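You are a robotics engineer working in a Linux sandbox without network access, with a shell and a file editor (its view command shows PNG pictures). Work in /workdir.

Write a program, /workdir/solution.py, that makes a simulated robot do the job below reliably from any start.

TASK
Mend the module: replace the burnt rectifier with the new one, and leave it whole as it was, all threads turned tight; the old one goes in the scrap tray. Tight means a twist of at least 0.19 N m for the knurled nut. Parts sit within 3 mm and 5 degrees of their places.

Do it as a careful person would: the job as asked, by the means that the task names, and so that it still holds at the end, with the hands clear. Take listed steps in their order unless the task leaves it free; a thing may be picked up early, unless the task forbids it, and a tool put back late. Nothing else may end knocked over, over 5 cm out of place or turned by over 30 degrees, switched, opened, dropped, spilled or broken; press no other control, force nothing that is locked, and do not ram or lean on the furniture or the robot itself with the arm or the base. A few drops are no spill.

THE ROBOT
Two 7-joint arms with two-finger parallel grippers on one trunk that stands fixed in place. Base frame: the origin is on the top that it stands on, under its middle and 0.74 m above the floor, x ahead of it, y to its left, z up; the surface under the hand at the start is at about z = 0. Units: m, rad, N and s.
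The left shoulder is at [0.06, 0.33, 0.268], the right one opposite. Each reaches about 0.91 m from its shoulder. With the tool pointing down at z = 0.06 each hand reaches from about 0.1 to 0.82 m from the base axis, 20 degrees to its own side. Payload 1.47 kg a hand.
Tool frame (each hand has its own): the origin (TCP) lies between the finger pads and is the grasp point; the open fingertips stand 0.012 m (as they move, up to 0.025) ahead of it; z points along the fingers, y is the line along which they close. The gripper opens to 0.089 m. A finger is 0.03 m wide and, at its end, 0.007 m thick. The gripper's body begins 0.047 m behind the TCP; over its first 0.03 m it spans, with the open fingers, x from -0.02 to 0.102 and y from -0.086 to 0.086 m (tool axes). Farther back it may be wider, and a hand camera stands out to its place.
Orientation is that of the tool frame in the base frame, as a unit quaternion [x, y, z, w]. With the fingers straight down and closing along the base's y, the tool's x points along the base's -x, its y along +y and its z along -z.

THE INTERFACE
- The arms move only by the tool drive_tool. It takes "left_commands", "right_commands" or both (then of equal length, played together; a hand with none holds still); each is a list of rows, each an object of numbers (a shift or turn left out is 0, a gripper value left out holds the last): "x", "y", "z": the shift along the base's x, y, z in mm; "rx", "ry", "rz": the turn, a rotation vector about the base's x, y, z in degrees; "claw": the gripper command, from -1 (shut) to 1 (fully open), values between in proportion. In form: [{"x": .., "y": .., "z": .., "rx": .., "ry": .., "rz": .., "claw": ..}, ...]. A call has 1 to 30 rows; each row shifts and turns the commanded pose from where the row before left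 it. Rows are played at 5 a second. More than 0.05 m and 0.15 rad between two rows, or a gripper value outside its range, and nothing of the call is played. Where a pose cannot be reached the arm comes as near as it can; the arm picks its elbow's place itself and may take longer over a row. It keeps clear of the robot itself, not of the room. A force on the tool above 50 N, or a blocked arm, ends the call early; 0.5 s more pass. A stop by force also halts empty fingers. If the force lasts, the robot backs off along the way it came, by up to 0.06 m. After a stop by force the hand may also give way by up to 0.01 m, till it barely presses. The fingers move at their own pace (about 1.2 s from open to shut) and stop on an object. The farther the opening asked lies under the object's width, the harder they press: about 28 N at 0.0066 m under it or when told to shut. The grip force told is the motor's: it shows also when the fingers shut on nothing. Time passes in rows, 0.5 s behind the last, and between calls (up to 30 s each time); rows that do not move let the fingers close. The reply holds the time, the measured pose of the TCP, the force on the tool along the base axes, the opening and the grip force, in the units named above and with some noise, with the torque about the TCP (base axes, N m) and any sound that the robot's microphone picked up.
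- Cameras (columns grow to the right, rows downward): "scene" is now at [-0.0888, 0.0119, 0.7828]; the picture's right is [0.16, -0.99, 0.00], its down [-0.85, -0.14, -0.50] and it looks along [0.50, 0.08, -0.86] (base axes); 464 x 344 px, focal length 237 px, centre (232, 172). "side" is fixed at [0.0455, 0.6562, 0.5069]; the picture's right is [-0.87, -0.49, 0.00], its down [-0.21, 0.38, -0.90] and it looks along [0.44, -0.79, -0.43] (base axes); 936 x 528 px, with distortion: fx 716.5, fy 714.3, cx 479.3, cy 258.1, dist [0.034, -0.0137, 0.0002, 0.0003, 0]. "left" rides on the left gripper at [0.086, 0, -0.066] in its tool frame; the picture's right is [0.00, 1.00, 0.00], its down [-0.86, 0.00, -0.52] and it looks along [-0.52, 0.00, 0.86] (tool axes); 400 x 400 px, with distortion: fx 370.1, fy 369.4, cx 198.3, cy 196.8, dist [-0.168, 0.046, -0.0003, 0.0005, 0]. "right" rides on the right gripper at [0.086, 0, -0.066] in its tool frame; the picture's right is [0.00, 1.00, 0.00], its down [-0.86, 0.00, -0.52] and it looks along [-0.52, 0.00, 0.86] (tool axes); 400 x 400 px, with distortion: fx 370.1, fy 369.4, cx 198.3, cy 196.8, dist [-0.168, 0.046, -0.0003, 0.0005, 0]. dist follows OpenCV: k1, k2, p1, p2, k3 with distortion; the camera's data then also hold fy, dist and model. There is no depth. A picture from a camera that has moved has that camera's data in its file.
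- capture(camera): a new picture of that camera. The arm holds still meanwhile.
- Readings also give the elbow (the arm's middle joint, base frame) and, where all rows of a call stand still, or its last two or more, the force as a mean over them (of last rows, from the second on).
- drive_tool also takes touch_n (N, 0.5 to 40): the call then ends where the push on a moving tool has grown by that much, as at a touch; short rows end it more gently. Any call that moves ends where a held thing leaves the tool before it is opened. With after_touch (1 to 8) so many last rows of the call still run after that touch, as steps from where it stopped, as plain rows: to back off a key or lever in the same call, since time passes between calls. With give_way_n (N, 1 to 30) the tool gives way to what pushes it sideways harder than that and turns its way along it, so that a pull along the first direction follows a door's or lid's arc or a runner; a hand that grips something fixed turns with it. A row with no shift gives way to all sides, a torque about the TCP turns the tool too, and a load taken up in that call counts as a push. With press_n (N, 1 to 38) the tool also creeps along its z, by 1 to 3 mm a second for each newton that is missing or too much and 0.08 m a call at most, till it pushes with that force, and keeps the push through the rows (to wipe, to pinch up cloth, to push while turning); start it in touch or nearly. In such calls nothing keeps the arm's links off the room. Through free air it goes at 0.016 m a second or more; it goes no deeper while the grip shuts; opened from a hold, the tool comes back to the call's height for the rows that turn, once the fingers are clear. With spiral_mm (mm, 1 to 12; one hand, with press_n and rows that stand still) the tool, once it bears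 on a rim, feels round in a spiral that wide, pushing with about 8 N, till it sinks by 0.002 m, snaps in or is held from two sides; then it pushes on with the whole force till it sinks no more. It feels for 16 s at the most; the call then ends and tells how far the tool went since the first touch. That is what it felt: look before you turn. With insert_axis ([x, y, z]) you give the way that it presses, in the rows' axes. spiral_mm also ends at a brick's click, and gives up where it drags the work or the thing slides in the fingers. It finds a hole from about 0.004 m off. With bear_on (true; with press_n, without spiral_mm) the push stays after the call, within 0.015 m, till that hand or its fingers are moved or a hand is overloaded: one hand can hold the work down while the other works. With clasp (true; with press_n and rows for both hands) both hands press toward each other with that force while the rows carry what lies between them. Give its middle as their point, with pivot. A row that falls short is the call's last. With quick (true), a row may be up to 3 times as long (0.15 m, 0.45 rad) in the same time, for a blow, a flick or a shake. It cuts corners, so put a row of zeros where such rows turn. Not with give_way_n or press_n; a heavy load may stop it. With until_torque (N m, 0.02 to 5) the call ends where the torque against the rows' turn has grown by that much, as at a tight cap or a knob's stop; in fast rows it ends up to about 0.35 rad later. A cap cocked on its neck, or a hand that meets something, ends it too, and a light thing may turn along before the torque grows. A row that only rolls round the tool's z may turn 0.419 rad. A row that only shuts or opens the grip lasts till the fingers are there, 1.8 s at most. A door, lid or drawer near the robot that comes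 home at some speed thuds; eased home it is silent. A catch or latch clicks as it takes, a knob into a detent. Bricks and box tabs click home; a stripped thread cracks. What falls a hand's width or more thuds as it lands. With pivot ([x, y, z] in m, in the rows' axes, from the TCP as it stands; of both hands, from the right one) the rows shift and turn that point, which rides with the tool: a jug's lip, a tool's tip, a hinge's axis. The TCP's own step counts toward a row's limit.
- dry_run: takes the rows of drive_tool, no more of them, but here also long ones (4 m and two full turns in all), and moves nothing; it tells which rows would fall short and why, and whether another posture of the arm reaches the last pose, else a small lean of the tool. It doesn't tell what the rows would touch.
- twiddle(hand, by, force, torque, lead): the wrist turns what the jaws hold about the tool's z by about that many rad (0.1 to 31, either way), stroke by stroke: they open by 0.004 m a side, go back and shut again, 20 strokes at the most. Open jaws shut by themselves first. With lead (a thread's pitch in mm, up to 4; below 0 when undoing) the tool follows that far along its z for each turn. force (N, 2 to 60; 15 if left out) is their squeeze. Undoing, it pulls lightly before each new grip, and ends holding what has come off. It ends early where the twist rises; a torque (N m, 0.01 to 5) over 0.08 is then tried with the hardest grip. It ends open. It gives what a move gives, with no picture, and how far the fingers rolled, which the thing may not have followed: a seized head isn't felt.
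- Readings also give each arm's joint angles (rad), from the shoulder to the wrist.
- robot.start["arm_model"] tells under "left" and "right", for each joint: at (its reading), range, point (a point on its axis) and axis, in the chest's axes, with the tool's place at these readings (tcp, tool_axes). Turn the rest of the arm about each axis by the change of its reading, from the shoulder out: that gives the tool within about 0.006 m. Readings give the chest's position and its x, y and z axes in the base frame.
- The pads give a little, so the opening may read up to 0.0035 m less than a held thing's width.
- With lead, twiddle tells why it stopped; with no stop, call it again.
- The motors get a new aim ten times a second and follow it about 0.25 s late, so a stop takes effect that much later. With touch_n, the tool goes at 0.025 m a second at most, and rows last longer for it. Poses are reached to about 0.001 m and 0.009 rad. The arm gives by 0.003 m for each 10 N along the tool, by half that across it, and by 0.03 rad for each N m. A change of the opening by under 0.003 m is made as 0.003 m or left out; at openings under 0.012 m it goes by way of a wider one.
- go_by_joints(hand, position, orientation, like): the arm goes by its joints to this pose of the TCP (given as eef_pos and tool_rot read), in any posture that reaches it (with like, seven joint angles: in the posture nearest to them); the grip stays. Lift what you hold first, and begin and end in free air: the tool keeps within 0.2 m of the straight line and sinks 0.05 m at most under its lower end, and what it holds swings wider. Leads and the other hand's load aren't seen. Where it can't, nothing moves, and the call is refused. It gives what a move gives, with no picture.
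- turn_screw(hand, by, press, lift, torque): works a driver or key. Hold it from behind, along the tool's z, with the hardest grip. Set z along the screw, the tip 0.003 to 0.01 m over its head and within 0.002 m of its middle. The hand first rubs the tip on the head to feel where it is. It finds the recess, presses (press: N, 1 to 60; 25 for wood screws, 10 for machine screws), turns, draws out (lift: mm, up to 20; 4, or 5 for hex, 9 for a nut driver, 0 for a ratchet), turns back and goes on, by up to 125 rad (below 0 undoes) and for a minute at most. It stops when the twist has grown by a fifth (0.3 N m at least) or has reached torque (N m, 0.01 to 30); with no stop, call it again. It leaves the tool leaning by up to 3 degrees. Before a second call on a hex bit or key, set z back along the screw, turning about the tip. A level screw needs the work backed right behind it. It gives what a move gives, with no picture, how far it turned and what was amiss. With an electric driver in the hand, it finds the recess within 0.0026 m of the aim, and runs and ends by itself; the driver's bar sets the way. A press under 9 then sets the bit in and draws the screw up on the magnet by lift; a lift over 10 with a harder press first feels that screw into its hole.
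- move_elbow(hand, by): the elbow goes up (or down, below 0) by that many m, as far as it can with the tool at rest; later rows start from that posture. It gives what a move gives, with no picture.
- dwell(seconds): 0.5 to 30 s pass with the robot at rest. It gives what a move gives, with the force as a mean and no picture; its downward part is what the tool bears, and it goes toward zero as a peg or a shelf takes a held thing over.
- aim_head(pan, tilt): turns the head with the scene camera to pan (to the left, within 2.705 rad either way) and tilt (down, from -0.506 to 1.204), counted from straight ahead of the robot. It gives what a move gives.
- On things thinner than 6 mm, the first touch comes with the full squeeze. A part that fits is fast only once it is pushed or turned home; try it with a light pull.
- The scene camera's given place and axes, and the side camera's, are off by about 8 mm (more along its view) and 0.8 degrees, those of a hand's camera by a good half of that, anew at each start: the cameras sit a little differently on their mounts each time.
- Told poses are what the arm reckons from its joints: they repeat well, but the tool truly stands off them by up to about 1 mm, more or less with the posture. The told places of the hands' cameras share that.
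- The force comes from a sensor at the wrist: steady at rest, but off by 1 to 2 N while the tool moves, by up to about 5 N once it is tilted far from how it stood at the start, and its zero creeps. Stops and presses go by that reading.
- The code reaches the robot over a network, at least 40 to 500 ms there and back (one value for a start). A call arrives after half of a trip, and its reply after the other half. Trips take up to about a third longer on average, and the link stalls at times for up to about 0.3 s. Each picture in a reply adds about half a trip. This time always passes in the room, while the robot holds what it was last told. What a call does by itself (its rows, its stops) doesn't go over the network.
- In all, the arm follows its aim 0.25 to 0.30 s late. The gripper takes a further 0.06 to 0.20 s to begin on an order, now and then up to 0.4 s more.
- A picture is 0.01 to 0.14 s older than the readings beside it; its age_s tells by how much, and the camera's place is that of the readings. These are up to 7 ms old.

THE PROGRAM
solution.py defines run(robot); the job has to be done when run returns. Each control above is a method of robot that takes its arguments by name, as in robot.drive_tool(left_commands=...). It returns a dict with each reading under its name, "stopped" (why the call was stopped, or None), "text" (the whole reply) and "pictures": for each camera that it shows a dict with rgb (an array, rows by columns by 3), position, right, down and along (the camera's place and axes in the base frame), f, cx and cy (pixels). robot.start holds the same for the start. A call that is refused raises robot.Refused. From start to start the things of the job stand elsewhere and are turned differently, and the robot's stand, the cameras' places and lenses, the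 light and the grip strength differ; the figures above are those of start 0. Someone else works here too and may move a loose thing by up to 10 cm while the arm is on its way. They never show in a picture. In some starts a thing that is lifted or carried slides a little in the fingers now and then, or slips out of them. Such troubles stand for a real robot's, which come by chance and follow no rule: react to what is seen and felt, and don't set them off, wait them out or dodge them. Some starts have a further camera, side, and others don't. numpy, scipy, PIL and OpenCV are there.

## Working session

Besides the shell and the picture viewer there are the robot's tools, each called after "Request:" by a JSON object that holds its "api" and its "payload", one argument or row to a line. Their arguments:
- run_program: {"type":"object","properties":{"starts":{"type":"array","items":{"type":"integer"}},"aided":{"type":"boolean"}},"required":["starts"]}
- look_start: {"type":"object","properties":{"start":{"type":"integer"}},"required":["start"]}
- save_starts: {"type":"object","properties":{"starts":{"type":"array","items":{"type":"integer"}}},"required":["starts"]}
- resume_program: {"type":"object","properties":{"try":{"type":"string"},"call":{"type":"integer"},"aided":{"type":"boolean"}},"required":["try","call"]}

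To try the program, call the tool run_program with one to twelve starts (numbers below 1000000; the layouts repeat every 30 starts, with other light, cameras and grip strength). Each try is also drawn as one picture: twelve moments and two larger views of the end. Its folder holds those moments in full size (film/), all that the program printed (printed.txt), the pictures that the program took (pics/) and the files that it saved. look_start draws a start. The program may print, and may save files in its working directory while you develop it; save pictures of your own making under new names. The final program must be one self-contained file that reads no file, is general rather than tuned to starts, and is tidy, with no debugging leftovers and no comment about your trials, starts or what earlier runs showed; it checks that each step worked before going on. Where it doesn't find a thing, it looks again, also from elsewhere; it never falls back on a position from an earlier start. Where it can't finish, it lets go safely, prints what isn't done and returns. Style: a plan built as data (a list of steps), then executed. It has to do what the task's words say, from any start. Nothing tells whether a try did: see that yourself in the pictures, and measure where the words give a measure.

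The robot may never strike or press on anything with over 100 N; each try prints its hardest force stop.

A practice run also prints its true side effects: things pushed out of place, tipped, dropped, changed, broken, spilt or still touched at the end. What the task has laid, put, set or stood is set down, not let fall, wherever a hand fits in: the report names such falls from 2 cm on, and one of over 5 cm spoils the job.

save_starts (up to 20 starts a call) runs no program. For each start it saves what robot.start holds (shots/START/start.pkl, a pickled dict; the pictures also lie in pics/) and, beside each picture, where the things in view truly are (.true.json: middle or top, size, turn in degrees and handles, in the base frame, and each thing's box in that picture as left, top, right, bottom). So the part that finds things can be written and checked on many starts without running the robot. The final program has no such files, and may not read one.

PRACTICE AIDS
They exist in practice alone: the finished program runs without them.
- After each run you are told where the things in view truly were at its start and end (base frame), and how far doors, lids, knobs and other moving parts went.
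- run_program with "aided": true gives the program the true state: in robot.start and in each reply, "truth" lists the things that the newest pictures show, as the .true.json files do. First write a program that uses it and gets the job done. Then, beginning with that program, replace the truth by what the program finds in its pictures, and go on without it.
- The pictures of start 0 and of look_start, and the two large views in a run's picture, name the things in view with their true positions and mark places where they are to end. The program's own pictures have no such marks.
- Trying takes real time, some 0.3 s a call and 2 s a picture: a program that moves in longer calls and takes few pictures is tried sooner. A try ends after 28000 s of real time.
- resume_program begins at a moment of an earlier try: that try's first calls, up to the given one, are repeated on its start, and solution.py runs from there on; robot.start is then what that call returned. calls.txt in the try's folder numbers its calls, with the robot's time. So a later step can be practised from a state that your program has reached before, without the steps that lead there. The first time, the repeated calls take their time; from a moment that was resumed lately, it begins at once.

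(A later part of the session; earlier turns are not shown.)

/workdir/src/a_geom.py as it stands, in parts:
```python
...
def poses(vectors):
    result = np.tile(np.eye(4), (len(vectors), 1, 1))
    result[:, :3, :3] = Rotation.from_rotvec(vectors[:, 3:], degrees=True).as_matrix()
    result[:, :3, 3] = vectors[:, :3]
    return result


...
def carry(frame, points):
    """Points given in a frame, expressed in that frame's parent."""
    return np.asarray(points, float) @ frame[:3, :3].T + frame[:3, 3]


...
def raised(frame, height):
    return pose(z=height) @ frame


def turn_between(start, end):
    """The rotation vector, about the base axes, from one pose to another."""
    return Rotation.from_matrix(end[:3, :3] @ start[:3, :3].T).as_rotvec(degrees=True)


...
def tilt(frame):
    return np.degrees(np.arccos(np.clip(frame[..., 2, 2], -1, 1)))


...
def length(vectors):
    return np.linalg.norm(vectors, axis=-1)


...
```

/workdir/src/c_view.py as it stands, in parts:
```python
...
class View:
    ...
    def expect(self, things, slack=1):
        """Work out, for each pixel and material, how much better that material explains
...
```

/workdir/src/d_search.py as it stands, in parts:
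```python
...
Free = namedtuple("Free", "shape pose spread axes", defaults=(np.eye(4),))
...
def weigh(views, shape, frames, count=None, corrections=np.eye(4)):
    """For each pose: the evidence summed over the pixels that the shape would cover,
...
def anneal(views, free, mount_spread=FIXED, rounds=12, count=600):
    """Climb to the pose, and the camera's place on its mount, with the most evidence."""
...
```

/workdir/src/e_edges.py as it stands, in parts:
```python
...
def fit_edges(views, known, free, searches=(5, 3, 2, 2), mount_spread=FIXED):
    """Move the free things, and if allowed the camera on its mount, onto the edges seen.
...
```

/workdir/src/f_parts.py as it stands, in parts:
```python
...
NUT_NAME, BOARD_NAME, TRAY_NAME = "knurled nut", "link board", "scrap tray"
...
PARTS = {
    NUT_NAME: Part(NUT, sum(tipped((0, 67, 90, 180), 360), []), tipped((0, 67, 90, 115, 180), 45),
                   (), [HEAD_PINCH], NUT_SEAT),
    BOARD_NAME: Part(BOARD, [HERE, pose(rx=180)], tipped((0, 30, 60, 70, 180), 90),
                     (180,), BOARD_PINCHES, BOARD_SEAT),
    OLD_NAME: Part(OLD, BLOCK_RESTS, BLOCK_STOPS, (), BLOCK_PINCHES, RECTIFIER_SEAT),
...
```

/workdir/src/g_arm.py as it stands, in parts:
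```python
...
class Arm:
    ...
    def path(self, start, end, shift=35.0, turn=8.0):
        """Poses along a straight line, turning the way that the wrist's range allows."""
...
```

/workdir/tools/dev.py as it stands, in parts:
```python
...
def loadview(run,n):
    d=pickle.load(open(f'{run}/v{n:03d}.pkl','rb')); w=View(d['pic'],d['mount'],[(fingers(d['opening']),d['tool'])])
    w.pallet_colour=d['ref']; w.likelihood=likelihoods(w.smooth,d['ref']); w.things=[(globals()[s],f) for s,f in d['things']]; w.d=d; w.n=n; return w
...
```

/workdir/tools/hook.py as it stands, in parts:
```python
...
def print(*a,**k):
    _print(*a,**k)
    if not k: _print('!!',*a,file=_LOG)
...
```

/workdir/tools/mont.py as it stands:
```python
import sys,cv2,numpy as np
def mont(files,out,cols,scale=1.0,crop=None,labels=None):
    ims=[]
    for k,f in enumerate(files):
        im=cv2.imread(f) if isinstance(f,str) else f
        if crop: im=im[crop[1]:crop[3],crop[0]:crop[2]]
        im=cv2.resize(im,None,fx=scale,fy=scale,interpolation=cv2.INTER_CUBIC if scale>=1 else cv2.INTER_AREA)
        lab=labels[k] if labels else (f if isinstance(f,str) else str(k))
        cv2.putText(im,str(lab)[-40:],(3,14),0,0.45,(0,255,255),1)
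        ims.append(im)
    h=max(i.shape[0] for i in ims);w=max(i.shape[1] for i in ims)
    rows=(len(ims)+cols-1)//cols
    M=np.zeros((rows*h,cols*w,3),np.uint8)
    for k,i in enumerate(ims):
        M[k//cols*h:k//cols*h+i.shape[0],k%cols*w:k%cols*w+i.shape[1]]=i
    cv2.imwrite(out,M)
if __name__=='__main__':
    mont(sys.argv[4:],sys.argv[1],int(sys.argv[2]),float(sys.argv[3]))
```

```bash
cd /workdir; for s in 2 9 18 5; do echo "#### $s"; grep -E '^(DROP|RESULT|!!|harness| SLIDE|==)' runs/019_start$s/log.txt | grep -v 'slipped out' | sed -n '9,$p' | cut -c1-150 | uniq -c | head -42; done
```

```text
#### 2
      1 == stress call 125 cpu 36
      1 DROP new rectifier r55 a247 lean0
      1 == aside new rectifier call 152 cpu 38
      1 RESULT new rectifier True 53
      1 DROP knurled nut r83 a320 lean0
      1 == aside knurled nut call 203 cpu 45
      1 !! Trying to aside knurled nut: the knurled nut had moved.
      1 RESULT knurled nut True 75
      1 DROP link board r7 a267 lean-4
      1 == aside link board call 283 cpu 55
      1 RESULT link board True 57
      1 DROP burnt rectifier r75 a157 lean-10
      1 == put the burnt rectifier in the scrap tray call 337 cpu 62
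      1  SLIDE burnt rectifier (367.2 71.3 15.2 y-163.4 t0.0) [-40.   0.   0.]
      1 !! Trying to put the burnt rectifier in the scrap tray: no grip on the burnt rectifier had room.
      1  SLIDE burnt rectifier (341.6 70.0 15.2 y-168.7 t0.0) [-19.   5.   0.]
      1 !! Trying to put the burnt rectifier in the scrap tray: no grip on the burnt rectifier had room.
      1 !! Trying to put the burnt rectifier in the scrap tray: the burnt rectifier has shifted in the fingers.
      1 !! Trying to put the burnt rectifier in the scrap tray: no grip on the burnt rectifier had room.
      1 !! Trying to put the burnt rectifier in the scrap tray: the burnt rectifier has shifted in the fingers.
      1 !! Trying to put the burnt rectifier in the scrap tray: no grip on the burnt rectifier had room.
      1 RESULT burnt rectifier False 120
      1 DROP knurled nut r54 a199 lean0
      1 == aside knurled nut call 452 cpu 101
      1 RESULT knurled nut True 51
      1 DROP link board r17 a171 lean0
      1 == aside link board call 505 cpu 116
      1 RESULT link board True 51
      1 DROP new rectifier r37 a249 lean0
      1 == aside new rectifier call 555 cpu 121
      6 !! Trying to aside new rectifier: the new rectifier had moved.
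      1 RESULT new rectifier False 98
      1 DROP link board r17 a352 lean0
      1 == aside link board call 652 cpu 148
      1 RESULT link board True 50
      1 DROP knurled nut r61 a277 lean0
      1 == aside knurled nut call 703 cpu 155
      6 !! Trying to aside knurled nut: it found no way there; nothing moved.
      1 RESULT knurled nut False 51
      3 harness Refused('it found no way there; nothing moved')
      1 == fit the new rectifier, red corner to red dot call 734 cpu 159
      6 !! Trying to fit the new rectifier, red corner to red dot: it found no way there; nothing moved.
#### 9
      1 == stress call 112 cpu 22
      1 harness Trouble('the new rectifier had moved')
      1 harness Trouble('the arm stopped: stopped in row 9 (right hand): the held thing left the tool; the commanded pose is now the measured one')
      1 DROP link board r62 a155 lean6
      1 == aside link board call 189 cpu 30
      1 RESULT link board True 61
      1 DROP burnt rectifier r36 a214 lean0
      1 == put the burnt rectifier in the scrap tray call 246 cpu 50
      1 RESULT burnt rectifier True 52
      1 DROP new rectifier r69 a203 lean0
      1 == aside new rectifier call 301 cpu 57
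      1 RESULT new rectifier True 51
      1 DROP knurled nut r35 a372 lean0
      1 == aside knurled nut call 362 cpu 67
      1 RESULT knurled nut True 62
      1 DROP link board r78 a311 lean0
      1 == aside link board call 416 cpu 75
      1 RESULT link board True 53
      1 DROP burnt rectifier r33 a305 lean34
      1 == put the burnt rectifier in the scrap tray call 468 cpu 80
      1 RESULT burnt rectifier True 53
      1 DROP new rectifier r54 a297 lean-20
      1 == aside new rectifier call 520 cpu 88
      1 RESULT new rectifier True 51
      1 DROP knurled nut r32 a257 lean-24
      1 == aside knurled nut call 574 cpu 94
      6 !! Trying to aside knurled nut: it found no way there; nothing moved.
      1 RESULT knurled nut False 80
      2 harness Refused('it found no way there; nothing moved')
      1 == fit the new rectifier, red corner to red dot call 630 cpu 100
      6 !! Trying to fit the new rectifier, red corner to red dot: it found no way there; nothing moved.
      1 == take the hand clear call 642 cpu 100
      6 !! Trying to take the hand clear: it found no way there; nothing moved.
      1 !! Not done: fit the new rectifier, red corner to red dot; fit the link b
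#### 18
      1 == stress call 115 cpu 23
      1 DROP new rectifier r27 a209 lean0
      1 == aside new rectifier call 142 cpu 25
      1 RESULT new rectifier True 56
      1 DROP knurled nut r66 a203 lean0
      1 == aside knurled nut call 196 cpu 31
      1 !! Trying to aside knurled nut: the knurled nut has shifted in the fingers.
      1 !! Trying to aside knurled nut: no grip on the knurled nut had room.
      4 !! Trying to aside knurled nut: it found no way there; nothing moved.
      1 RESULT knurled nut False 112
     10 harness Refused('it found no way there; nothing moved')
      1 == fit the new rectifier, red corner to red dot call 293 cpu 54
      6 !! Trying to fit the new rectifier, red corner to red dot: it found no way there; nothing moved.
      1 == take the hand clear call 299 cpu 54
      6 !! Trying to take the hand clear: it found no way there; nothing moved.
      1 !! Not done: fit the new rectifier, red corner to red dot; fit the link b
#### 5
      1 == stress call 114 cpu 22
      1 DROP new rectifier r60 a275 lean18
      1 == aside new rectifier call 139 cpu 24
      1 !! Trying to aside new rectifier: the new rectifier has shifted in the fingers.
      1 !! Trying to aside new rectifier: no grip on the new rectifier had room.
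      1 RESULT new rectifier True 63
      1 DROP knurled nut r40 a340 lean0
      1 == aside knurled nut call 202 cpu 34
      1 RESULT knurled nut True 54
      1 DROP link board r59 a183 lean0
      1 == aside link board call 256 cpu 41
      6 !! Trying to aside link board: the link board does not stay aside.
      1 RESULT link board False 560
      1 DROP new rectifier r85 a304 lean0
      1 == aside new rectifier call 818 cpu 122
      1 RESULT new rectifier True 53
      1 DROP knurled nut r70 a306 lean0
      1 == aside knurled nut call 870 cpu 129
      1 RESULT knurled nut True 63
      1 DROP burnt rectifier r50 a354 lean0
      1 == put the burnt rectifier in the scrap tray call 944 cpu 138
      1 RESULT burnt rectifier True 65
      1 DROP new rectifier r60 a340 lean0
      1 == aside new rectifier call 1015 cpu 161
      1 RESULT new rectifier True 52
      1 DROP knurled nut r26 a227 lean0
      1 == aside knurled nut call 1058 cpu 169
      1 RESULT knurled nut True 60
      1 DROP burnt rectifier r27 a344 lean0
      1 == put the burnt rectifier in the scrap tray call 1116 cpu 177
      1 RESULT burnt rectifier True 60
      1 DROP new rectifier r8 a269 lean0
      1 == aside new rectifier call 1171 cpu 184
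      1 !! Trying to aside new rectifier: the new rectifier is nowhere to be seen.
      1 !! Trying to aside new rectifier: the new rectifier did not sit in the fingers as it should.
      1 RESULT new rectifier True 126
      1 DROP knurled nut r38 a249 lean-35
      1 == aside knurled nut call 1302 cpu 210
      6 !! Trying to aside knurled nut: it found no way there; nothing moved.
      1 RESULT knurled nut False 83
      1 harness Refused('it found no way there; nothing moved')
      1 == fit the new rectifier, red corner to red dot call 1354 cpu 221
```

```bash
cd /workdir; show(){ grep -v '   dry' runs/019_start$1/log.txt | awk -v a="$2" -v n=$3 '$0~a{f=1} f&&c++<n' | cut -c1-190; echo ......; }; show 9 'aside knurled nut call 574' 14; show 18 'aside knurled nut call 196' 24; show 5 'aside knurled nut call 1302' 12;  show 2 'aside knurled nut call 703' 12; show 2 'scrap tray call 337' 32
```

```text
== aside knurled nut call 574 cpu 94
  #576 square [ 52  15  25 120  -9  46  36] -> [ 75  14   2 119  -1  47  30] t1021 
   rec knurled nut [137, 138] (148.5 63.0 27.5 y-25.5 t90.7) q1.71 s0.70 linf err [ 1.3 -0.8  0.3] yaw 40 tilt 90 
 choose knurled nut aside grip (15.4 15.4 21.5 y-135.0 t90.0) open 40 target (168.3 21.6 21.1 y-15.0 t67.0)
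   rec knurled nut [139] (148.6 62.8 27.5 y-26.2 t90.7) q1.39 s0.69 linf err [ 1.3 -0.8  0.3] yaw 39 tilt 90 
  #594 drive_tool {'touch_n': 5} t1053 [129.   52.3  48.9] F [-0.3, -0.8, 2.1] w39.9  
   rec knurled nut [140] (169.8 22.3 56.3 y-15.6 t69.3) q0.88 s0.44 linf err [1.8 0.  0.1] yaw 80 tilt 66 inhand(-22.4 1.1 -20.7 y134.5 t92.1)
  #600 drive_tool {'touch_n': 4} t1063 [157.3  17.6  54.4] F [-0.4, -0.8, 1.7] w24.5  
  #601 drive_tool {'touch_n': 3} t1065 [157.6  17.6  49. ] F [0.1, -1.4, 2.3] w24.5  stopped in row 8 (right hand): the force on the tool changed by as muc
   rec knurled nut [141] (168.0 21.5 20.6 y-16.0 t67.3) q1.31 s0.62 linf err [2.1 0.5 0.8] yaw 87 tilt 67 
 choose knurled nut aside grip (16.1 9.3 34.4 y-150.0 t40.0) open 40 target (187.6 -94.6 15.2 y-20.0 t0.0)
   rec knurled nut [142] (167.0 20.4 20.6 y-14.8 t67.3) q1.03 s0.67 linf err [ 1.2 -0.8  0.8] yaw 88 tilt 67 
  #610 drive_tool {'touch_n': 5} t1080 [147.7   3.5  50.7] F [-0.3, -0.7, 2.2] w40.5  
   rec knurled nut [143] (186.0 -95.0 48.0 y-20.1 t0.9) q0.70 s0.67 linf err [-0.2  0.  -0.5] yaw 111 tilt 1 inhand(-7.6 0.1 -40.4 y150.0 t40.9)
......
== aside knurled nut call 196 cpu 31
   rec knurled nut [47, 48] (228.1 104.9 42.3 y58.6 t179.2) q1.43 s0.67 linf err [ 1.3  0.9 -0.1] yaw -111 tilt 180 
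 choose knurled nut aside grip (-0.0 -4.1 -1.8 y-90.0 t170.0) open 40 target (181.7 129.7 38.5 y100.0 t115.0)
   rec knurled nut [49] (227.9 105.3 42.3 y59.1 t179.2) q1.74 s0.66 linf err [ 1.1  1.3 -0.2] yaw -111 tilt 180 
  #215 drive_tool {'touch_n': 5} t492 [223.6 105.2  43.7] F [-0.5, 0.5, 0.2] w40.5  
   rec knurled nut [50] (182.2 130.4 71.7 y100.0 t111.0) q1.17 s0.52 linf err [ 0.8  0.3 -0.1] yaw -40 tilt 114 inhand(4.2 -0.2 -2.0 y90.8 t165.7)
!! Trying to aside knurled nut: the knurled nut has shifted in the fingers.
 choose knurled nut aside None
  #223 drive_tool {'touch_n': 4} t510 [170.3 128.4  45.1] F [-0.8, 0.2, -0.1] w24.3  stopped in row 18 (right hand): the force on the tool changed by as mu
!! Trying to aside knurled nut: no grip on the knurled nut had room.
   rec knurled nut [60, 61] (169.5 128.6 42.4 y41.1 t179.6) q1.49 s0.72 linf err [ 1.6  0.5 -0.1] yaw -128 tilt 180 
 choose knurled nut aside grip (4.1 0.0 -1.8 y0.0 t170.0) open 40 target (147.0 -58.5 38.5 y-150.0 t115.0)
   rec knurled nut [62] (169.5 128.5 42.2 y32.8 t179.6) q1.42 s0.72 linf err [ 1.5  0.4 -0.3] yaw -136 tilt 180 
  #269 drive_tool {'touch_n': 5} t574 [173.6 130.4  43.5] F [-0.4, 0.4, 0.1] w39.6  
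   rec knurled nut [63] (147.8 -58.3 71.3 y-150.1 t115.3) q1.62 s0.58 linf err [ 0.4  0.8 -0.5] yaw 60 tilt 115 inhand(4.2 -0.1 -3.1 y0.4 t170.2)
  #275 drive_tool {'touch_n': 4} t589 [147.9 -58.8  48.1] F [-0.5, 0.1, 0.4] w25.5  
  #276 drive_tool {'touch_n': 3} t591 [148.1 -58.3  43.4] F [-0.6, 0.4, 1.1] w25.5  stopped in row 8 (right hand): the force on the tool changed by as muc
   rec knurled nut [64] (137.3 -58.3 38.4 y-154.5 t115.3) q1.27 s0.30 linf err [-1.7 -1.1  5.7] yaw 92 tilt 90 
!! Trying to aside knurled nut: it found no way there; nothing moved.
!! Trying to aside knurled nut: it found no way there; nothing moved.
!! Trying to aside knurled nut: it found no way there; nothing moved.
!! Trying to aside knurled nut: it found no way there; nothing moved.
RESULT knurled nut False 112
harness Refused('it found no way there; nothing moved')
......
== aside knurled nut call 1302 cpu 210
   rec knurled nut [302, 303] (197.8 34.8 42.3 y-162.4 t179.6) q1.54 s0.75 linf err [-0.2  0.9 -0.2] yaw -102 tilt 180 
 choose knurled nut aside grip (4.1 0.0 -1.8 y0.0 t170.0) open 40 target (194.1 -74.9 38.5 y-170.0 t115.0)
   rec knurled nut [304] (198.0 35.2 42.3 y-170.1 t179.6) q1.56 s0.75 linf err [ 0.   1.3 -0.2] yaw -110 tilt 180 
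  #1336 drive_tool {'touch_n': 5} t1994 [199.2  38.7  43.6] F [-0.2, 0.7, -0.4] w40.0  
   rec knurled nut [305] (192.7 -74.5 69.8 y-170.3 t114.9) q1.66 s0.40 linf err [ 0.7  0.6 -1.8] yaw -73 tilt 115 inhand(5.7 -1.1 -3.7 y-0.9 t169.9)
  #1343 drive_tool {'touch_n': 4} t2010 [194.8 -76.4  50.6] F [1.5, 0.6, -0.8] w25.6  
  #1344 drive_tool {'touch_n': 3} t2013 [194.8 -76.6  43.1] F [1.3, 0.5, -0.6] w25.6  stopped in row 9 (right hand): the force on the tool changed by as muc
   rec knurled nut [306] (184.7 -73.3 38.4 y-172.4 t114.9) q1.12 s0.29 linf err [-3.2  0.3  5.7] yaw -88 tilt 90 
!! Trying to aside knurled nut: it found no way there; nothing moved.
!! Trying to aside knurled nut: it found no way there; nothing moved.
!! Trying to aside knurled nut: it found no way there; nothing moved.
......
== aside knurled nut call 703 cpu 155
   rec knurled nut [169, 170] (290.7 -41.7 26.9 y-87.7 t90.3) q1.51 s0.60 linf err [-0.3  0.5 -0.1] yaw 166 tilt 90 
 choose knurled nut aside grip (-4.8 18.0 34.4 y-75.0 t40.0) open 40 target (256.4 17.0 15.2 y-40.0 t0.0)
   rec knurled nut [171] (291.0 -41.5 26.8 y-87.1 t90.3) q0.52 s0.54 linf err [ 0.1  0.6 -0.2] yaw 167 tilt 90 
!! Trying to aside knurled nut: it found no way there; nothing moved.
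!! Trying to aside knurled nut: it found no way there; nothing moved.
!! Trying to aside knurled nut: it found no way there; nothing moved.
!! Trying to aside knurled nut: it found no way there; nothing moved.
!! Trying to aside knurled nut: it found no way there; nothing moved.
!! Trying to aside knurled nut: it found no way there; nothing moved.
RESULT knurled nut False 51
harness Refused('it found no way there; nothing moved')
......
== put the burnt rectifier in the scrap tray call 337 cpu 62
  #339 square [ 52 -13 -25 151  -8  41  81] -> [ 22 -12   5 151   1  41  73] t730 
  #344 square [ 33   0  27 105 -18  72  85] -> [ 33   0  27 105 -18  72  85] t738 
  #347 square [ 33   0  27 105 -18  72  85] -> [ 33   0  27 105 -18  72  85] t740 
   rec burnt rectifier [81, 82] (367.2 71.4 15.1 y16.5 t0.3) q2.25 s0.49 linf err [-0.8  0.3 -0.4] yaw 180 tilt 0 
   rec burnt rectifier [81, 82] (367.2 72.4 26.1 y74.4 t171.0) q2.39 s0.47 linf err [ -0.8  -0.2 -10.2] yaw -123 tilt 0 
  #354 square [ 18  20  37 116 -16  49  -3] -> [ 51  16   2 117  -1  47 -14] t758 
   rec burnt rectifier [81, 82, 83] (367.1 71.3 15.0 y-163.4 t0.3) q2.41 s0.61 linf err [-0.8  0.3 -0.5] yaw -0 tilt 0 
 choose burnt rectifier in the tray None
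 SLIDE burnt rectifier (367.2 71.3 15.2 y-163.4 t0.0) [-40.   0.   0.]
  #360 drive_tool {'touch_n': 3} t779 [364.3  67.5  60.5] F [-0.4, -0.3, 1.0] w0.0  stopped in row 8 (right hand): the force on the tool changed by as muc
  #361 drive_tool {'press_n': 4} t784 [324.7  67.9  50.4] F [1.2, -0.1, 3.5] w0.0  
!! Trying to put the burnt rectifier in the scrap tray: no grip on the burnt rectifier had room.
   rec burnt rectifier [85, 86] (341.5 69.9 14.9 y-168.7 t0.7) q2.66 s0.70 linf err [-0.4 -0.  -0.6] yaw 0 tilt 0 
 choose burnt rectifier in the tray None
 SLIDE burnt rectifier (341.6 70.0 15.2 y-168.7 t0.0) [-19.   5.   0.]
  #375 drive_tool {'touch_n': 3} t814 [326.3  70.4  59.8] F [-0.2, -0.2, 0.8] w0.0  stopped in row 7 (right hand): the force on the tool changed by as muc
  #376 drive_tool {'press_n': 4} t817 [306.4  74.9  57.6] F [0.2, 0.1, 2.4] w0.0  
!! Trying to put the burnt rectifier in the scrap tray: no grip on the burnt rectifier had room.
   rec burnt rectifier [88, 89] (324.1 73.5 14.9 y-175.6 t0.5) q2.78 s0.77 linf err [-0.8  0.4 -0.6] yaw -1 tilt 0 
 choose burnt rectifier in the tray grip (0.0 6.0 27.2 y90.0 t0.0) open 36 target (402.3 146.1 19.3 y180.0 t0.0)
   rec burnt rectifier [90] (324.4 73.4 15.2 y-175.5 t0.0) q2.78 s0.86 linf err [-0.6  0.4 -0.3] yaw -0 tilt 0 
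  #393 drive_tool {'touch_n': 5} t844 [324.6  67.6  42.9] F [-0.1, -0.4, 0.1] w35.3  
   rec burnt rectifier [91] (401.2 153.9 60.6 y-179.7 t10.2) q2.08 s0.35 linf err [-0.7  6.   8. ] yaw 0 tilt 0 inhand(-13.7 -1.0 -19.8 y-89.8 t9.9)
   rec scrap tray [92] (402.1 145.8 15.4 y-90.2 t0.0) q2.13 s0.59 l37324 err [-0.9  0.8  0.4] yaw -0 tilt 0 
!! Trying to put the burnt rectifier in the scrap tray: the burnt rectifier has shifted in the fingers.
 choose burnt rectifier in the tray None
  #402 drive_tool {'touch_n': 4} t863 [250.3  13.2  42.6] F [0.0, -0.3, 0.4] w28.5  stopped in row 23 (right hand): the force on the tool changed by as mu
!! Trying to put the burnt rectifier in the scrap tray: no grip on the burnt rectifier had room.
   rec burnt rectifier [94, 95] (249.3 19.1 14.9 y-173.0 t0.7) q2.67 s0.82 linf err [-0.7  0.2 -0.6] yaw -0 tilt 0 
 choose burnt rectifier in the tray grip (-0.0 -0.0 27.2 y90.0 t0.0) open 43 target (402.1 145.8 19.4 y180.0 t0.0)
   rec burnt rectifier [96] (249.3 19.2 15.2 y-173.2 t0.0) q2.76 s0.85 linf err [-0.7  0.2 -0.3] yaw -0 tilt 0 
......
```

```bash
cd /workdir; show(){ grep -v '   dry' runs/019_start$1/log.txt | grep -v square | awk -v a="$2" -v n=$3 '$0~a{f=1} f&&c++<n' | cut -c1-170; echo ......; }; show 2 'aside new rectifier call 555' 12; show 5 'aside link board call 256' 14;  show 5 'aside new rectifier call 1171' 24; cat tools/showrec.py; python3 tools/showrec.py runs/019_start2 91 v91 136 137
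```

```text
== aside new rectifier call 555 cpu 121
   rec new rectifier [129, 130] (327.4 -6.1 53.2 y51.5 t5.5) q1.44 s0.72 l2989 err [-0.6 -0.2 -0.4] yaw -0 tilt 5 
 choose new rectifier aside grip (-0.0 -0.0 27.2 y90.0 t0.0) open 43 target (270.7 102.9 15.2 y80.0 t0.0)
   rec new rectifier [131] (327.5 -6.1 53.1 y51.5 t5.5) q0.30 s0.47 l523 err [-0.5 -0.2 -0.5] yaw -0 tilt 5 
   rec new rectifier [132, 133] (327.6 -6.2 53.1 y51.8 t6.2) q1.16 s0.72 l1976 err [-0.5 -0.2 -0.4] yaw -0 tilt 5 
!! Trying to aside new rectifier: the new rectifier had moved.
 choose new rectifier aside grip (-0.0 -0.0 27.2 y90.0 t0.0) open 43 target (270.7 102.9 15.2 y80.0 t0.0)
   rec new rectifier [134] (327.6 -6.3 53.0 y51.5 t6.2) q0.33 s0.47 l540 err [-0.5 -0.3 -0.6] yaw -0 tilt 5 
   rec new rectifier [135, 136] (327.6 -6.0 53.1 y51.8 t6.3) q1.16 s0.69 l1869 err [-0.6 -0.1 -0.4] yaw -0 tilt 5 
!! Trying to aside new rectifier: the new rectifier had moved.
 choose new rectifier aside grip (-0.0 -0.0 27.2 y90.0 t0.0) open 43 target (270.7 102.9 15.2 y80.0 t0.0)
   rec new rectifier [137] (327.7 -6.0 52.9 y51.4 t6.3) q0.33 s0.49 l507 err [-0.5 -0.  -0.6] yaw -1 tilt 5 
......
== aside link board call 256 cpu 41
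   rec link board [62, 63] (309.0 71.6 33.9 y-7.1 t146.5) q2.55 s0.65 l3247 err [-0.6  0.5  0.1] yaw -0 tilt 146 
 choose link board aside grip (-0.0 -2.0 -17.2 y90.0 t130.0) open 80 target (317.0 -163.9 29.4 y0.0 t180.0)
   rec link board [64] (309.3 71.4 33.9 y-6.9 t146.5) q2.86 s0.81 l347 err [-0.2  0.3  0.1] yaw 0 tilt 146 
  #275 drive_tool {'touch_n': 5} t556 [307.7  63.3  49.1] F [-0.9, 0.2, -0.8] w79.6  
   rec link board [65] (317.2 -163.3 63.7 y156.2 t179.2) q2.84 s0.89 l25 err [0.1 0.6 0.7] yaw 116 tilt 180 inhand(11.9 -0.6 -12.0 y-89.0 t129.7)
  #281 drive_tool {'touch_n': 4} t568 [ 314.7 -162.3   50.6] F [-1.4, 1.3, -1.9] w66.0  
  #282 drive_tool {'touch_n': 3} t570 [ 315.3 -162.4   47.1] F [-0.9, 1.2, -1.2] w66.0  stopped in row 7 (right hand): the force on the tool changed by as muc
   rec link board [66] (316.8 -163.0 29.8 y-159.9 t179.7) q2.91 s0.90 l173 err [-0.2  1.   0.8] yaw 160 tilt 180 
 choose link board aside grip (27.5 0.0 -20.7 y0.0 t180.0) open 56 target (267.0 -163.8 29.4 y0.0 t180.0)
   rec link board [67] (317.0 -163.2 30.0 y-159.8 t179.7) q2.91 s0.90 l1543 err [-0.1  0.8  1. ] yaw 160 tilt 180 
  #297 drive_tool {'touch_n': 5} t593 [ 338.2 -145.3   50.6] F [-0.4, 0.6, -0.3] w55.6  
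   rec link board [68] (267.6 -163.7 62.8 y155.9 t179.6) q2.84 s0.74 l7959 err [-0.3  0.3  0.8] yaw 115 tilt 180 inhand(27.3 -0.2 -21.1 y-0.9 t179.2)
  #303 drive_tool {'touch_n': 4} t601 [ 288.1 -145.6   54.7] F [-0.2, 0.0, -0.7] w42.0  
......
== aside new rectifier call 1171 cpu 184
!! Trying to aside new rectifier: the new rectifier is nowhere to be seen.
   rec new rectifier None
   rec new rectifier None
   rec new rectifier [280, 281] (304.9 -14.8 67.5 y-15.4 t63.1) q1.01 s0.78 l1885 err [-0.4  0.4  0.2] yaw 10 tilt 63 
 choose new rectifier aside grip (4.8 -0.0 29.9 y180.0 t40.0) open 43 target (200.3 53.2 15.1 y60.0 t0.0)
   rec new rectifier [282] (304.9 -14.6 67.5 y-15.4 t63.1) q1.06 s0.74 l1584 err [-0.4  0.5  0.3] yaw 10 tilt 63 
  #1250 drive_tool {'touch_n': 5} t1875 [280.4 -11.7  85.2] F [0.8, 0.8, -0.4] w42.8  
   rec new rectifier [283] (205.9 63.9 48.9 y-119.5 t19.6) q1.79 s0.30 l988 err [ 4.1  6.9 -0.2] yaw -180 tilt 1 inhand(-24.7 0.1 -18.7 y0.4 t59.2)
  #1257 drive_tool {'touch_n': 4} t1892 [200.   53.6  50.4] F [0.4, 0.2, 0.1] w28.4  stopped in row 20 (right hand): the force on the tool changed by as mu
!! Trying to aside new rectifier: the new rectifier did not sit in the fingers as it should.
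   rec new rectifier [285, 286] (208.2 69.5 15.0 y60.3 t0.6) q2.31 s0.72 l2210 err [-0.8  0.4 -0.5] yaw 0 tilt 0 
RESULT new rectifier True 126
 choose knurled nut aside grip (0.0 0.0 43.3 y-90.0 t0.0) open 40 target (206.2 -92.8 15.1 y-20.0 t0.0)
   rec knurled nut [287] (206.7 -41.8 15.0 y-12.7 t0.5) q1.73 s0.69 linf err [-0.4  1.1 -0.5] yaw -22 tilt 0 
  #1276 drive_tool {'touch_n': 5} t1918 [206.2 -41.5  58.7] F [0.2, 0.5, -0.7] w39.6  
DROP knurled nut r38 a249 lean-35
!! The knurled nut slipped out of the fingers.
   rec link board [289] (346.8 -163.3 29.4 y165.7 t179.6) q2.84 s0.73 l939 err [-0.2  0.6  0.4] yaw 125 tilt 180 
   rec link board [290, 291] (346.7 -163.3 29.6 y-99.2 t179.5) q2.83 s0.79 l632 err [-0.3  0.8  0.6] yaw -140 tilt 180 
   rec burnt rectifier [293] (353.4 148.9 19.2 y40.0 t0.1) q1.90 s0.65 linf err [-0.6  0.8 -0.3] yaw -0 tilt 0 
   rec new rectifier [295] (208.4 69.5 15.1 y60.2 t0.0) q2.33 s0.71 l1113 err [-0.6  0.5 -0.4] yaw 0 tilt 0 
== aside knurled nut call 1302 cpu 210
   rec knurled nut [302, 303] (197.8 34.8 42.3 y-162.4 t179.6) q1.54 s0.75 linf err [-0.2  0.9 -0.2] yaw -102 tilt 180 
......
# showrec.py run rec-file-prefixes... : overlay of recognitions
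exec(open('/workdir/tools/dev.py').read())
run=glob.glob('runs/'+sys.argv[1])[0]; ims=[]; lab=[]
for a in sys.argv[2:]:
    if a[0]=='v':
        w=loadview(run,int(a[1:])); ims.append(overlay(w,w.things+w.hand,w.things[3:],s=1.5)); lab.append(a); continue
    for f in sorted(glob.glob(f'{run}/rec{int(a):03d}_*.pkl'))[:1]:
        r=pickle.load(open(f,'rb')); sh=PARTS[r['name']].shape; P=r['result'][0]; known=[(globals()[s],f) for s,f in r['known']]
        for n in r['views']:
            w=loadview(run,n); c=w.project(carry(P,sh.centre)[None])[0]; h=max(60,1.3*sh.radius*370/length(carry(P,sh.centre)-w.camera[:3,3])); s=200/h
            bx=(c[0]-h,c[1]-h,c[0]+h,c[1]+h)
            ims.append(overlay(w,known+w.hand+[(sh,P)],[(sh,P)],s=s,box=bx)); lab.append(f"{n} {r['name']} q%.2f s%.2f"%r['result'][1:3])
            if os.environ.get('CL'):
                m=cv2.resize(classes(w),None,fx=s,fy=s,interpolation=0); ims.append(m[max(0,int(bx[1]*s)):int(bx[3]*s),max(0,int(bx[0]*s)):int(bx[2]*s)]); lab.append('')
mont(ims,'view/a.png',min(len(ims),4 if ims[0].shape[0]<500 else 3),1,labels=lab)Traceback (most recent call last):
  File "/workdir/tools/showrec.py", line 3, in <module>
    run=glob.glob('runs/'+sys.argv[1])[0]; ims=[]; lab=[]
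        ~~~~~~~~~~~~~~~~~~~~~~~~~~~~~~^^^
IndexError: list index out of range
```

```bash
cd /workdir; CL=1 python3 tools/showrec.py 019_start2 91 131 171; cp view/a.png view/b.png; CL=1 python3 tools/showrec.py 019_start5 283 282; cat tools/dev.py | head -50
```

```text
import glob,pickle,sys,os,time,json
import numpy as np, cv2
sys.path.insert(0,'/workdir/tools')
from mont import mont
def source(pat='[a-z]_*.py'): return ''.join(open(f).read() for f in sorted(glob.glob('/workdir/src/'+pat)))
exec(compile(source(),'src','exec'),globals())
def overlay(view,things,draw=None,s=3,box=None,gamma=0.75):
    im=(255*(view.rgb[:,:,::-1]/255.)**gamma).astype(np.uint8)
    im=cv2.resize(im,None,fx=s,fy=s,interpolation=cv2.INTER_CUBIC)
    o=view.camera[:3,3]
    for sh,fr in (draw if draw is not None else things):
        e=sh.edges; P=carry(fr,e.points); d=unit(P-o)
        fa=np.einsum('ij,ij->i',e.normals_a@fr[:3,:3].T,d)<0; fb=np.einsum('ij,ij->i',e.normals_b@fr[:3,:3].T,d)<0
        k=np.where(e.smooth,fa!=fb,fa|fb)
        dep,_=cast(things,o,d); k&=dep>length(P-o)-0.5
        for u,v in view.project(P[k]):
            if 0<=u<view.size[0] and 0<=v<view.size[1]: cv2.circle(im,(int((u+.5)*s*16-8),int((v+.5)*s*16-8)),14,(0,255,255),-1,cv2.LINE_AA,4)
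    if box is not None: im=im[max(0,int(box[1]*s)):int(box[3]*s),max(0,int(box[0]*s)):int(box[2]*s)]
    return im
def backproject(view,px,frame,z):
    r=view.rays(np.array(px,float).reshape(-1,2))@frame[:3,:3]; o=carry(inverse(frame),view.camera[:3,3])
    return np.round(o+r*((z-o[2])/r[:,2])[:,None],1)
def load_pic(path):
    p=json.load(open(path.replace('.png','.json'))); p['rgb']=cv2.imread(path)[:,:,::-1]; return p
def dataset(n):
    C=pickle.load(open('/workdir/view/calib.pkl','rb'))[str(n)]; d=pickle.load(open('/workdir/'+C['file'],'rb'))
    views={}
    for v in d['views']:
        w=View(v['pic'],C['corr'],[(fingers(v['opening']),v['tool'])]); w.tool=v['tool']; views[v['tag']]=w
    S=C['poses'][1]
    things=[(TABLE,np.eye(4)),(SLAB,S),(LEAFLET,S),(SCRAP_TRAY,S@pose(-165,40)),(OLD,C['poses'][0]@pose(z=38))]+list(zip((SINK,NEST,BOARD,NUT),C['poses']))
    return d,views,things,S
def loadview(run,n):
    d=pickle.load(open(f'{run}/v{n:03d}.pkl','rb')); w=View(d['pic'],d['mount'],[(fingers(d['opening']),d['tool'])])
    w.pallet_colour=d['ref']; w.likelihood=likelihoods(w.smooth,d['ref']); w.things=[(globals()[s],f) for s,f in d['things']]; w.d=d; w.n=n; return w
PAL=np.array([[140,170,170],[60,110,40],[200,200,200],[255,180,180],[30,30,30],[20,50,110],[0,0,255],[0,255,0],[0,200,255],[160,40,0],[230,230,255],[90,90,200],[90,70,70]],np.uint8)
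def classes(w):
    m=PAL[w.likelihood.argmax(2)]; m[w.likelihood.max(2)<=STRAY]=(255,0,255); return m
```

View /workdir/view/b.png

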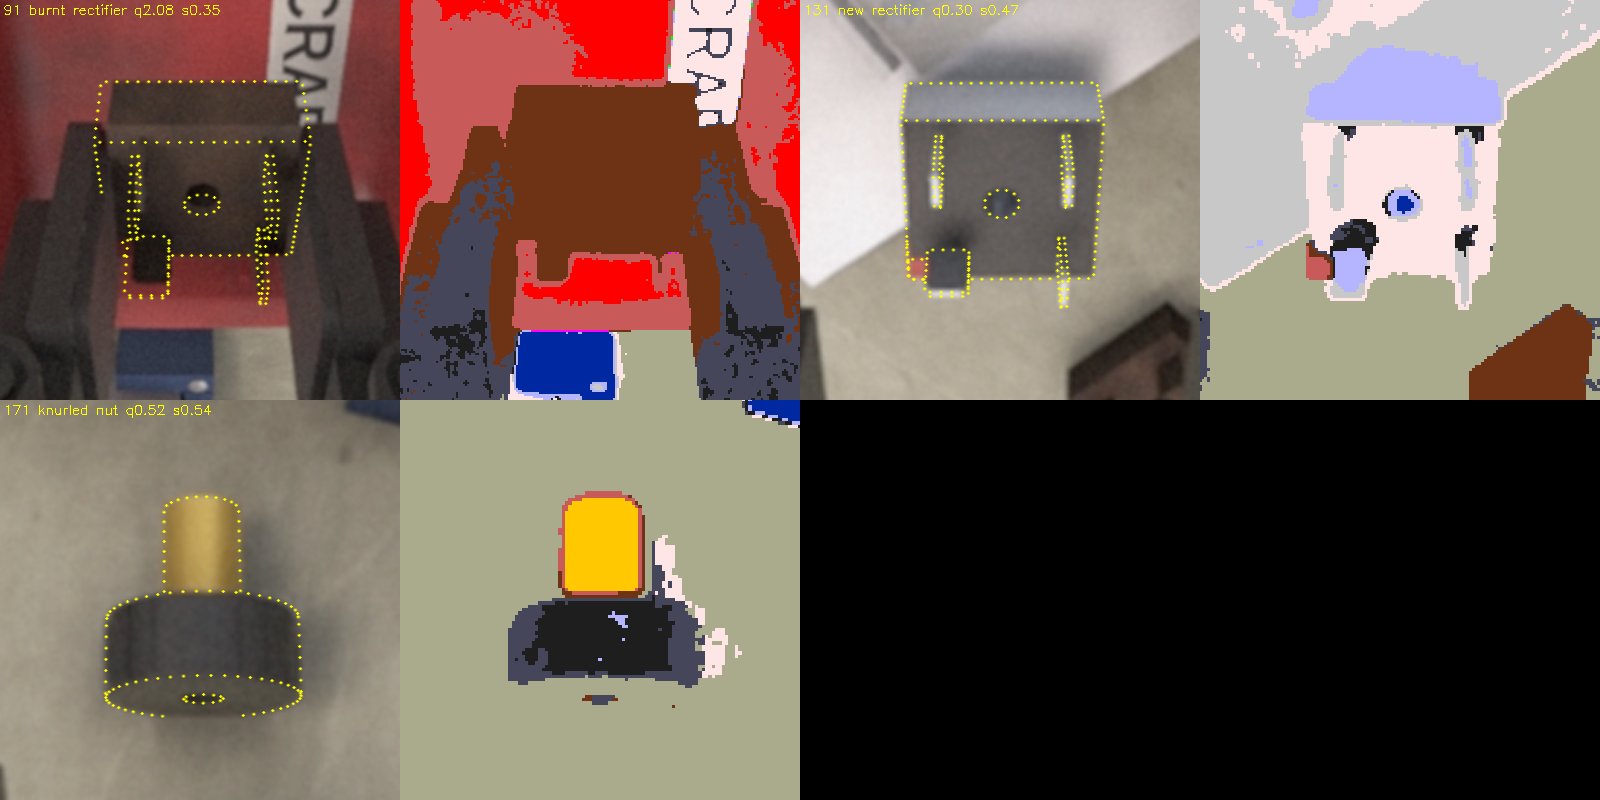

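View /workdir/view/a.png

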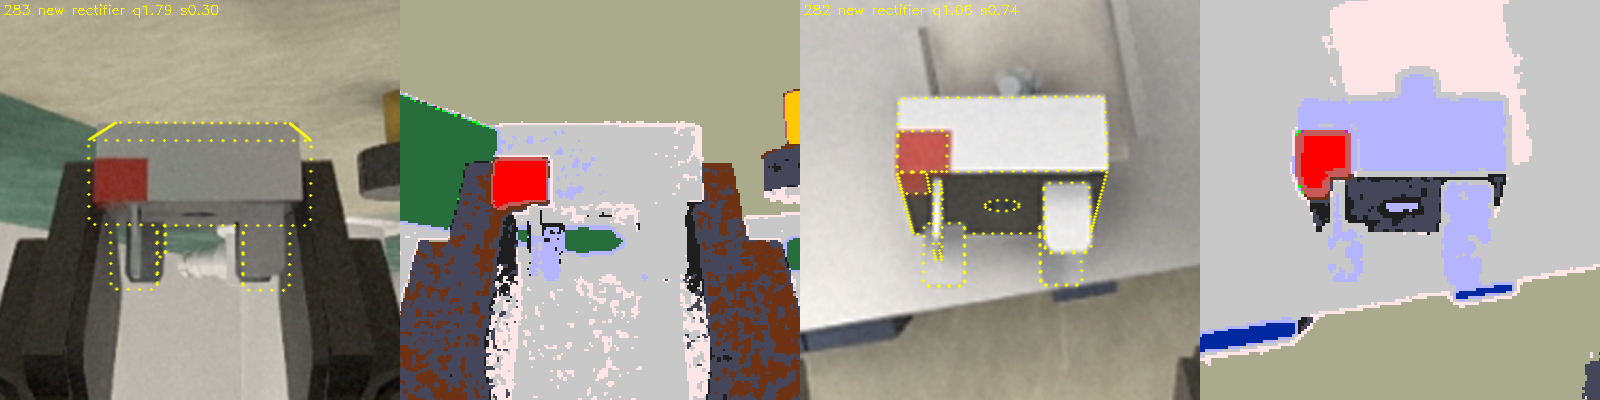

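```bash
cd /workdir; nproc; cat tools/replay.py; ls runs/01[2-9]*/rec*.pkl | wc -l; cat > tools/t13.py <<'EOF'
# all candidates for single-view recognitions, with errors
exec(open('/workdir/tools/dev.py').read())
from multiprocessing import Pool
cv2.setNumThreads(1)
def err(name,P,t):
    e=carry(P,[0,0,t['size'][2]*500])-1000*np.array(t['centre'])
    return length(e),abs(tilt(P)-t['tilt'])
def job(f):
    r=pickle.load(open(f,'rb')); run=os.path.dirname(f); t=r['truth']
    if t is None or r['name']==TRAY_NAME: return None
    part=PARTS[r['name']]; known=[(globals()[s],fr) for s,fr in r['known']]
    views=[loadview(run,n) for n in r['views']]
    for v in views: v.expect(known)
    out=dict(f=f,name=r['name'],n=len(views),hand=r['axes'] is not None,logged=(*r['result'][1:3],*err(r['name'],r['result'][0],t)),c=[])
    if out['hand']:
        g=r['guesses'][0]; axes=r['axes']; spread=r['spread']
        starts=[('anneal',anneal(views,Free(part.shape,g,spread,axes))[0])]+[('d%d'%d,raised(g,-d)) for d in (0,4,8,12)]
        for tag,s in starts:
            fit=fit_edges(views,known,[Free(part.shape,s,np.divide(spread,2),axes)]); P=fit.poses[0]
            total,area=weigh(views,part.shape,P[None])
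            out['c'].append((tag,fit.support[0],total[0],area[0],length(carry(P,part.shape.centre)-carry(g,part.shape.centre)),length(turn_between(g,P)),*err(r['name'],P,t)))
        out['g']=err(r['name'],g,t)
    return out
fs=sorted(glob.glob('/workdir/runs/01[2-9]*/rec*.pkl')+glob.glob('/workdir/runs/02*/rec*.pkl'))
with Pool(os.cpu_count()) as p: R=[r for r in p.map(job,fs,8) if r]
pickle.dump(R,open('/workdir/view/t13.pkl','wb')); print(len(R))
EOF
OMP_NUM_THREADS=1 OPENBLAS_NUM_THREADS=1 timeout 570 python3 tools/t13.py
```

```text
2
# replay.py runglob [name] : redo logged recognitions with the current source
exec(open('/workdir/tools/dev.py').read())
for run in sorted(glob.glob('runs/'+sys.argv[1])):
  for f in sorted(glob.glob(run+'/rec*.pkl')):
    r=pickle.load(open(f,'rb'))
    if len(sys.argv)>2 and sys.argv[2] not in r['name']: continue
    part=PARTS[r['name']]; known=[(globals()[s],p) for s,p in r['known']]; V=[loadview(run,n) for n in r['views']]
    for v in V: v.expect(known)
    s=recognise(V,known,part,r['guesses'],r['spread'],HERE if r['axes'] is None else r['axes']); t=r['truth']
    def err(P): return np.round(carry(P,[0,0,t['size'][2]*500])-1000*np.array(t['centre']),1) if t else None
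    print(f[5:],r['name'][:6],'old',err(r['result'][0]),'q%.2f s%.2f'%r['result'][1:3],'new',err(s.pose),'q%.2f s%.2f'%s[1:3],'tilt %.1f'%tilt(s.pose))
1019
973
```

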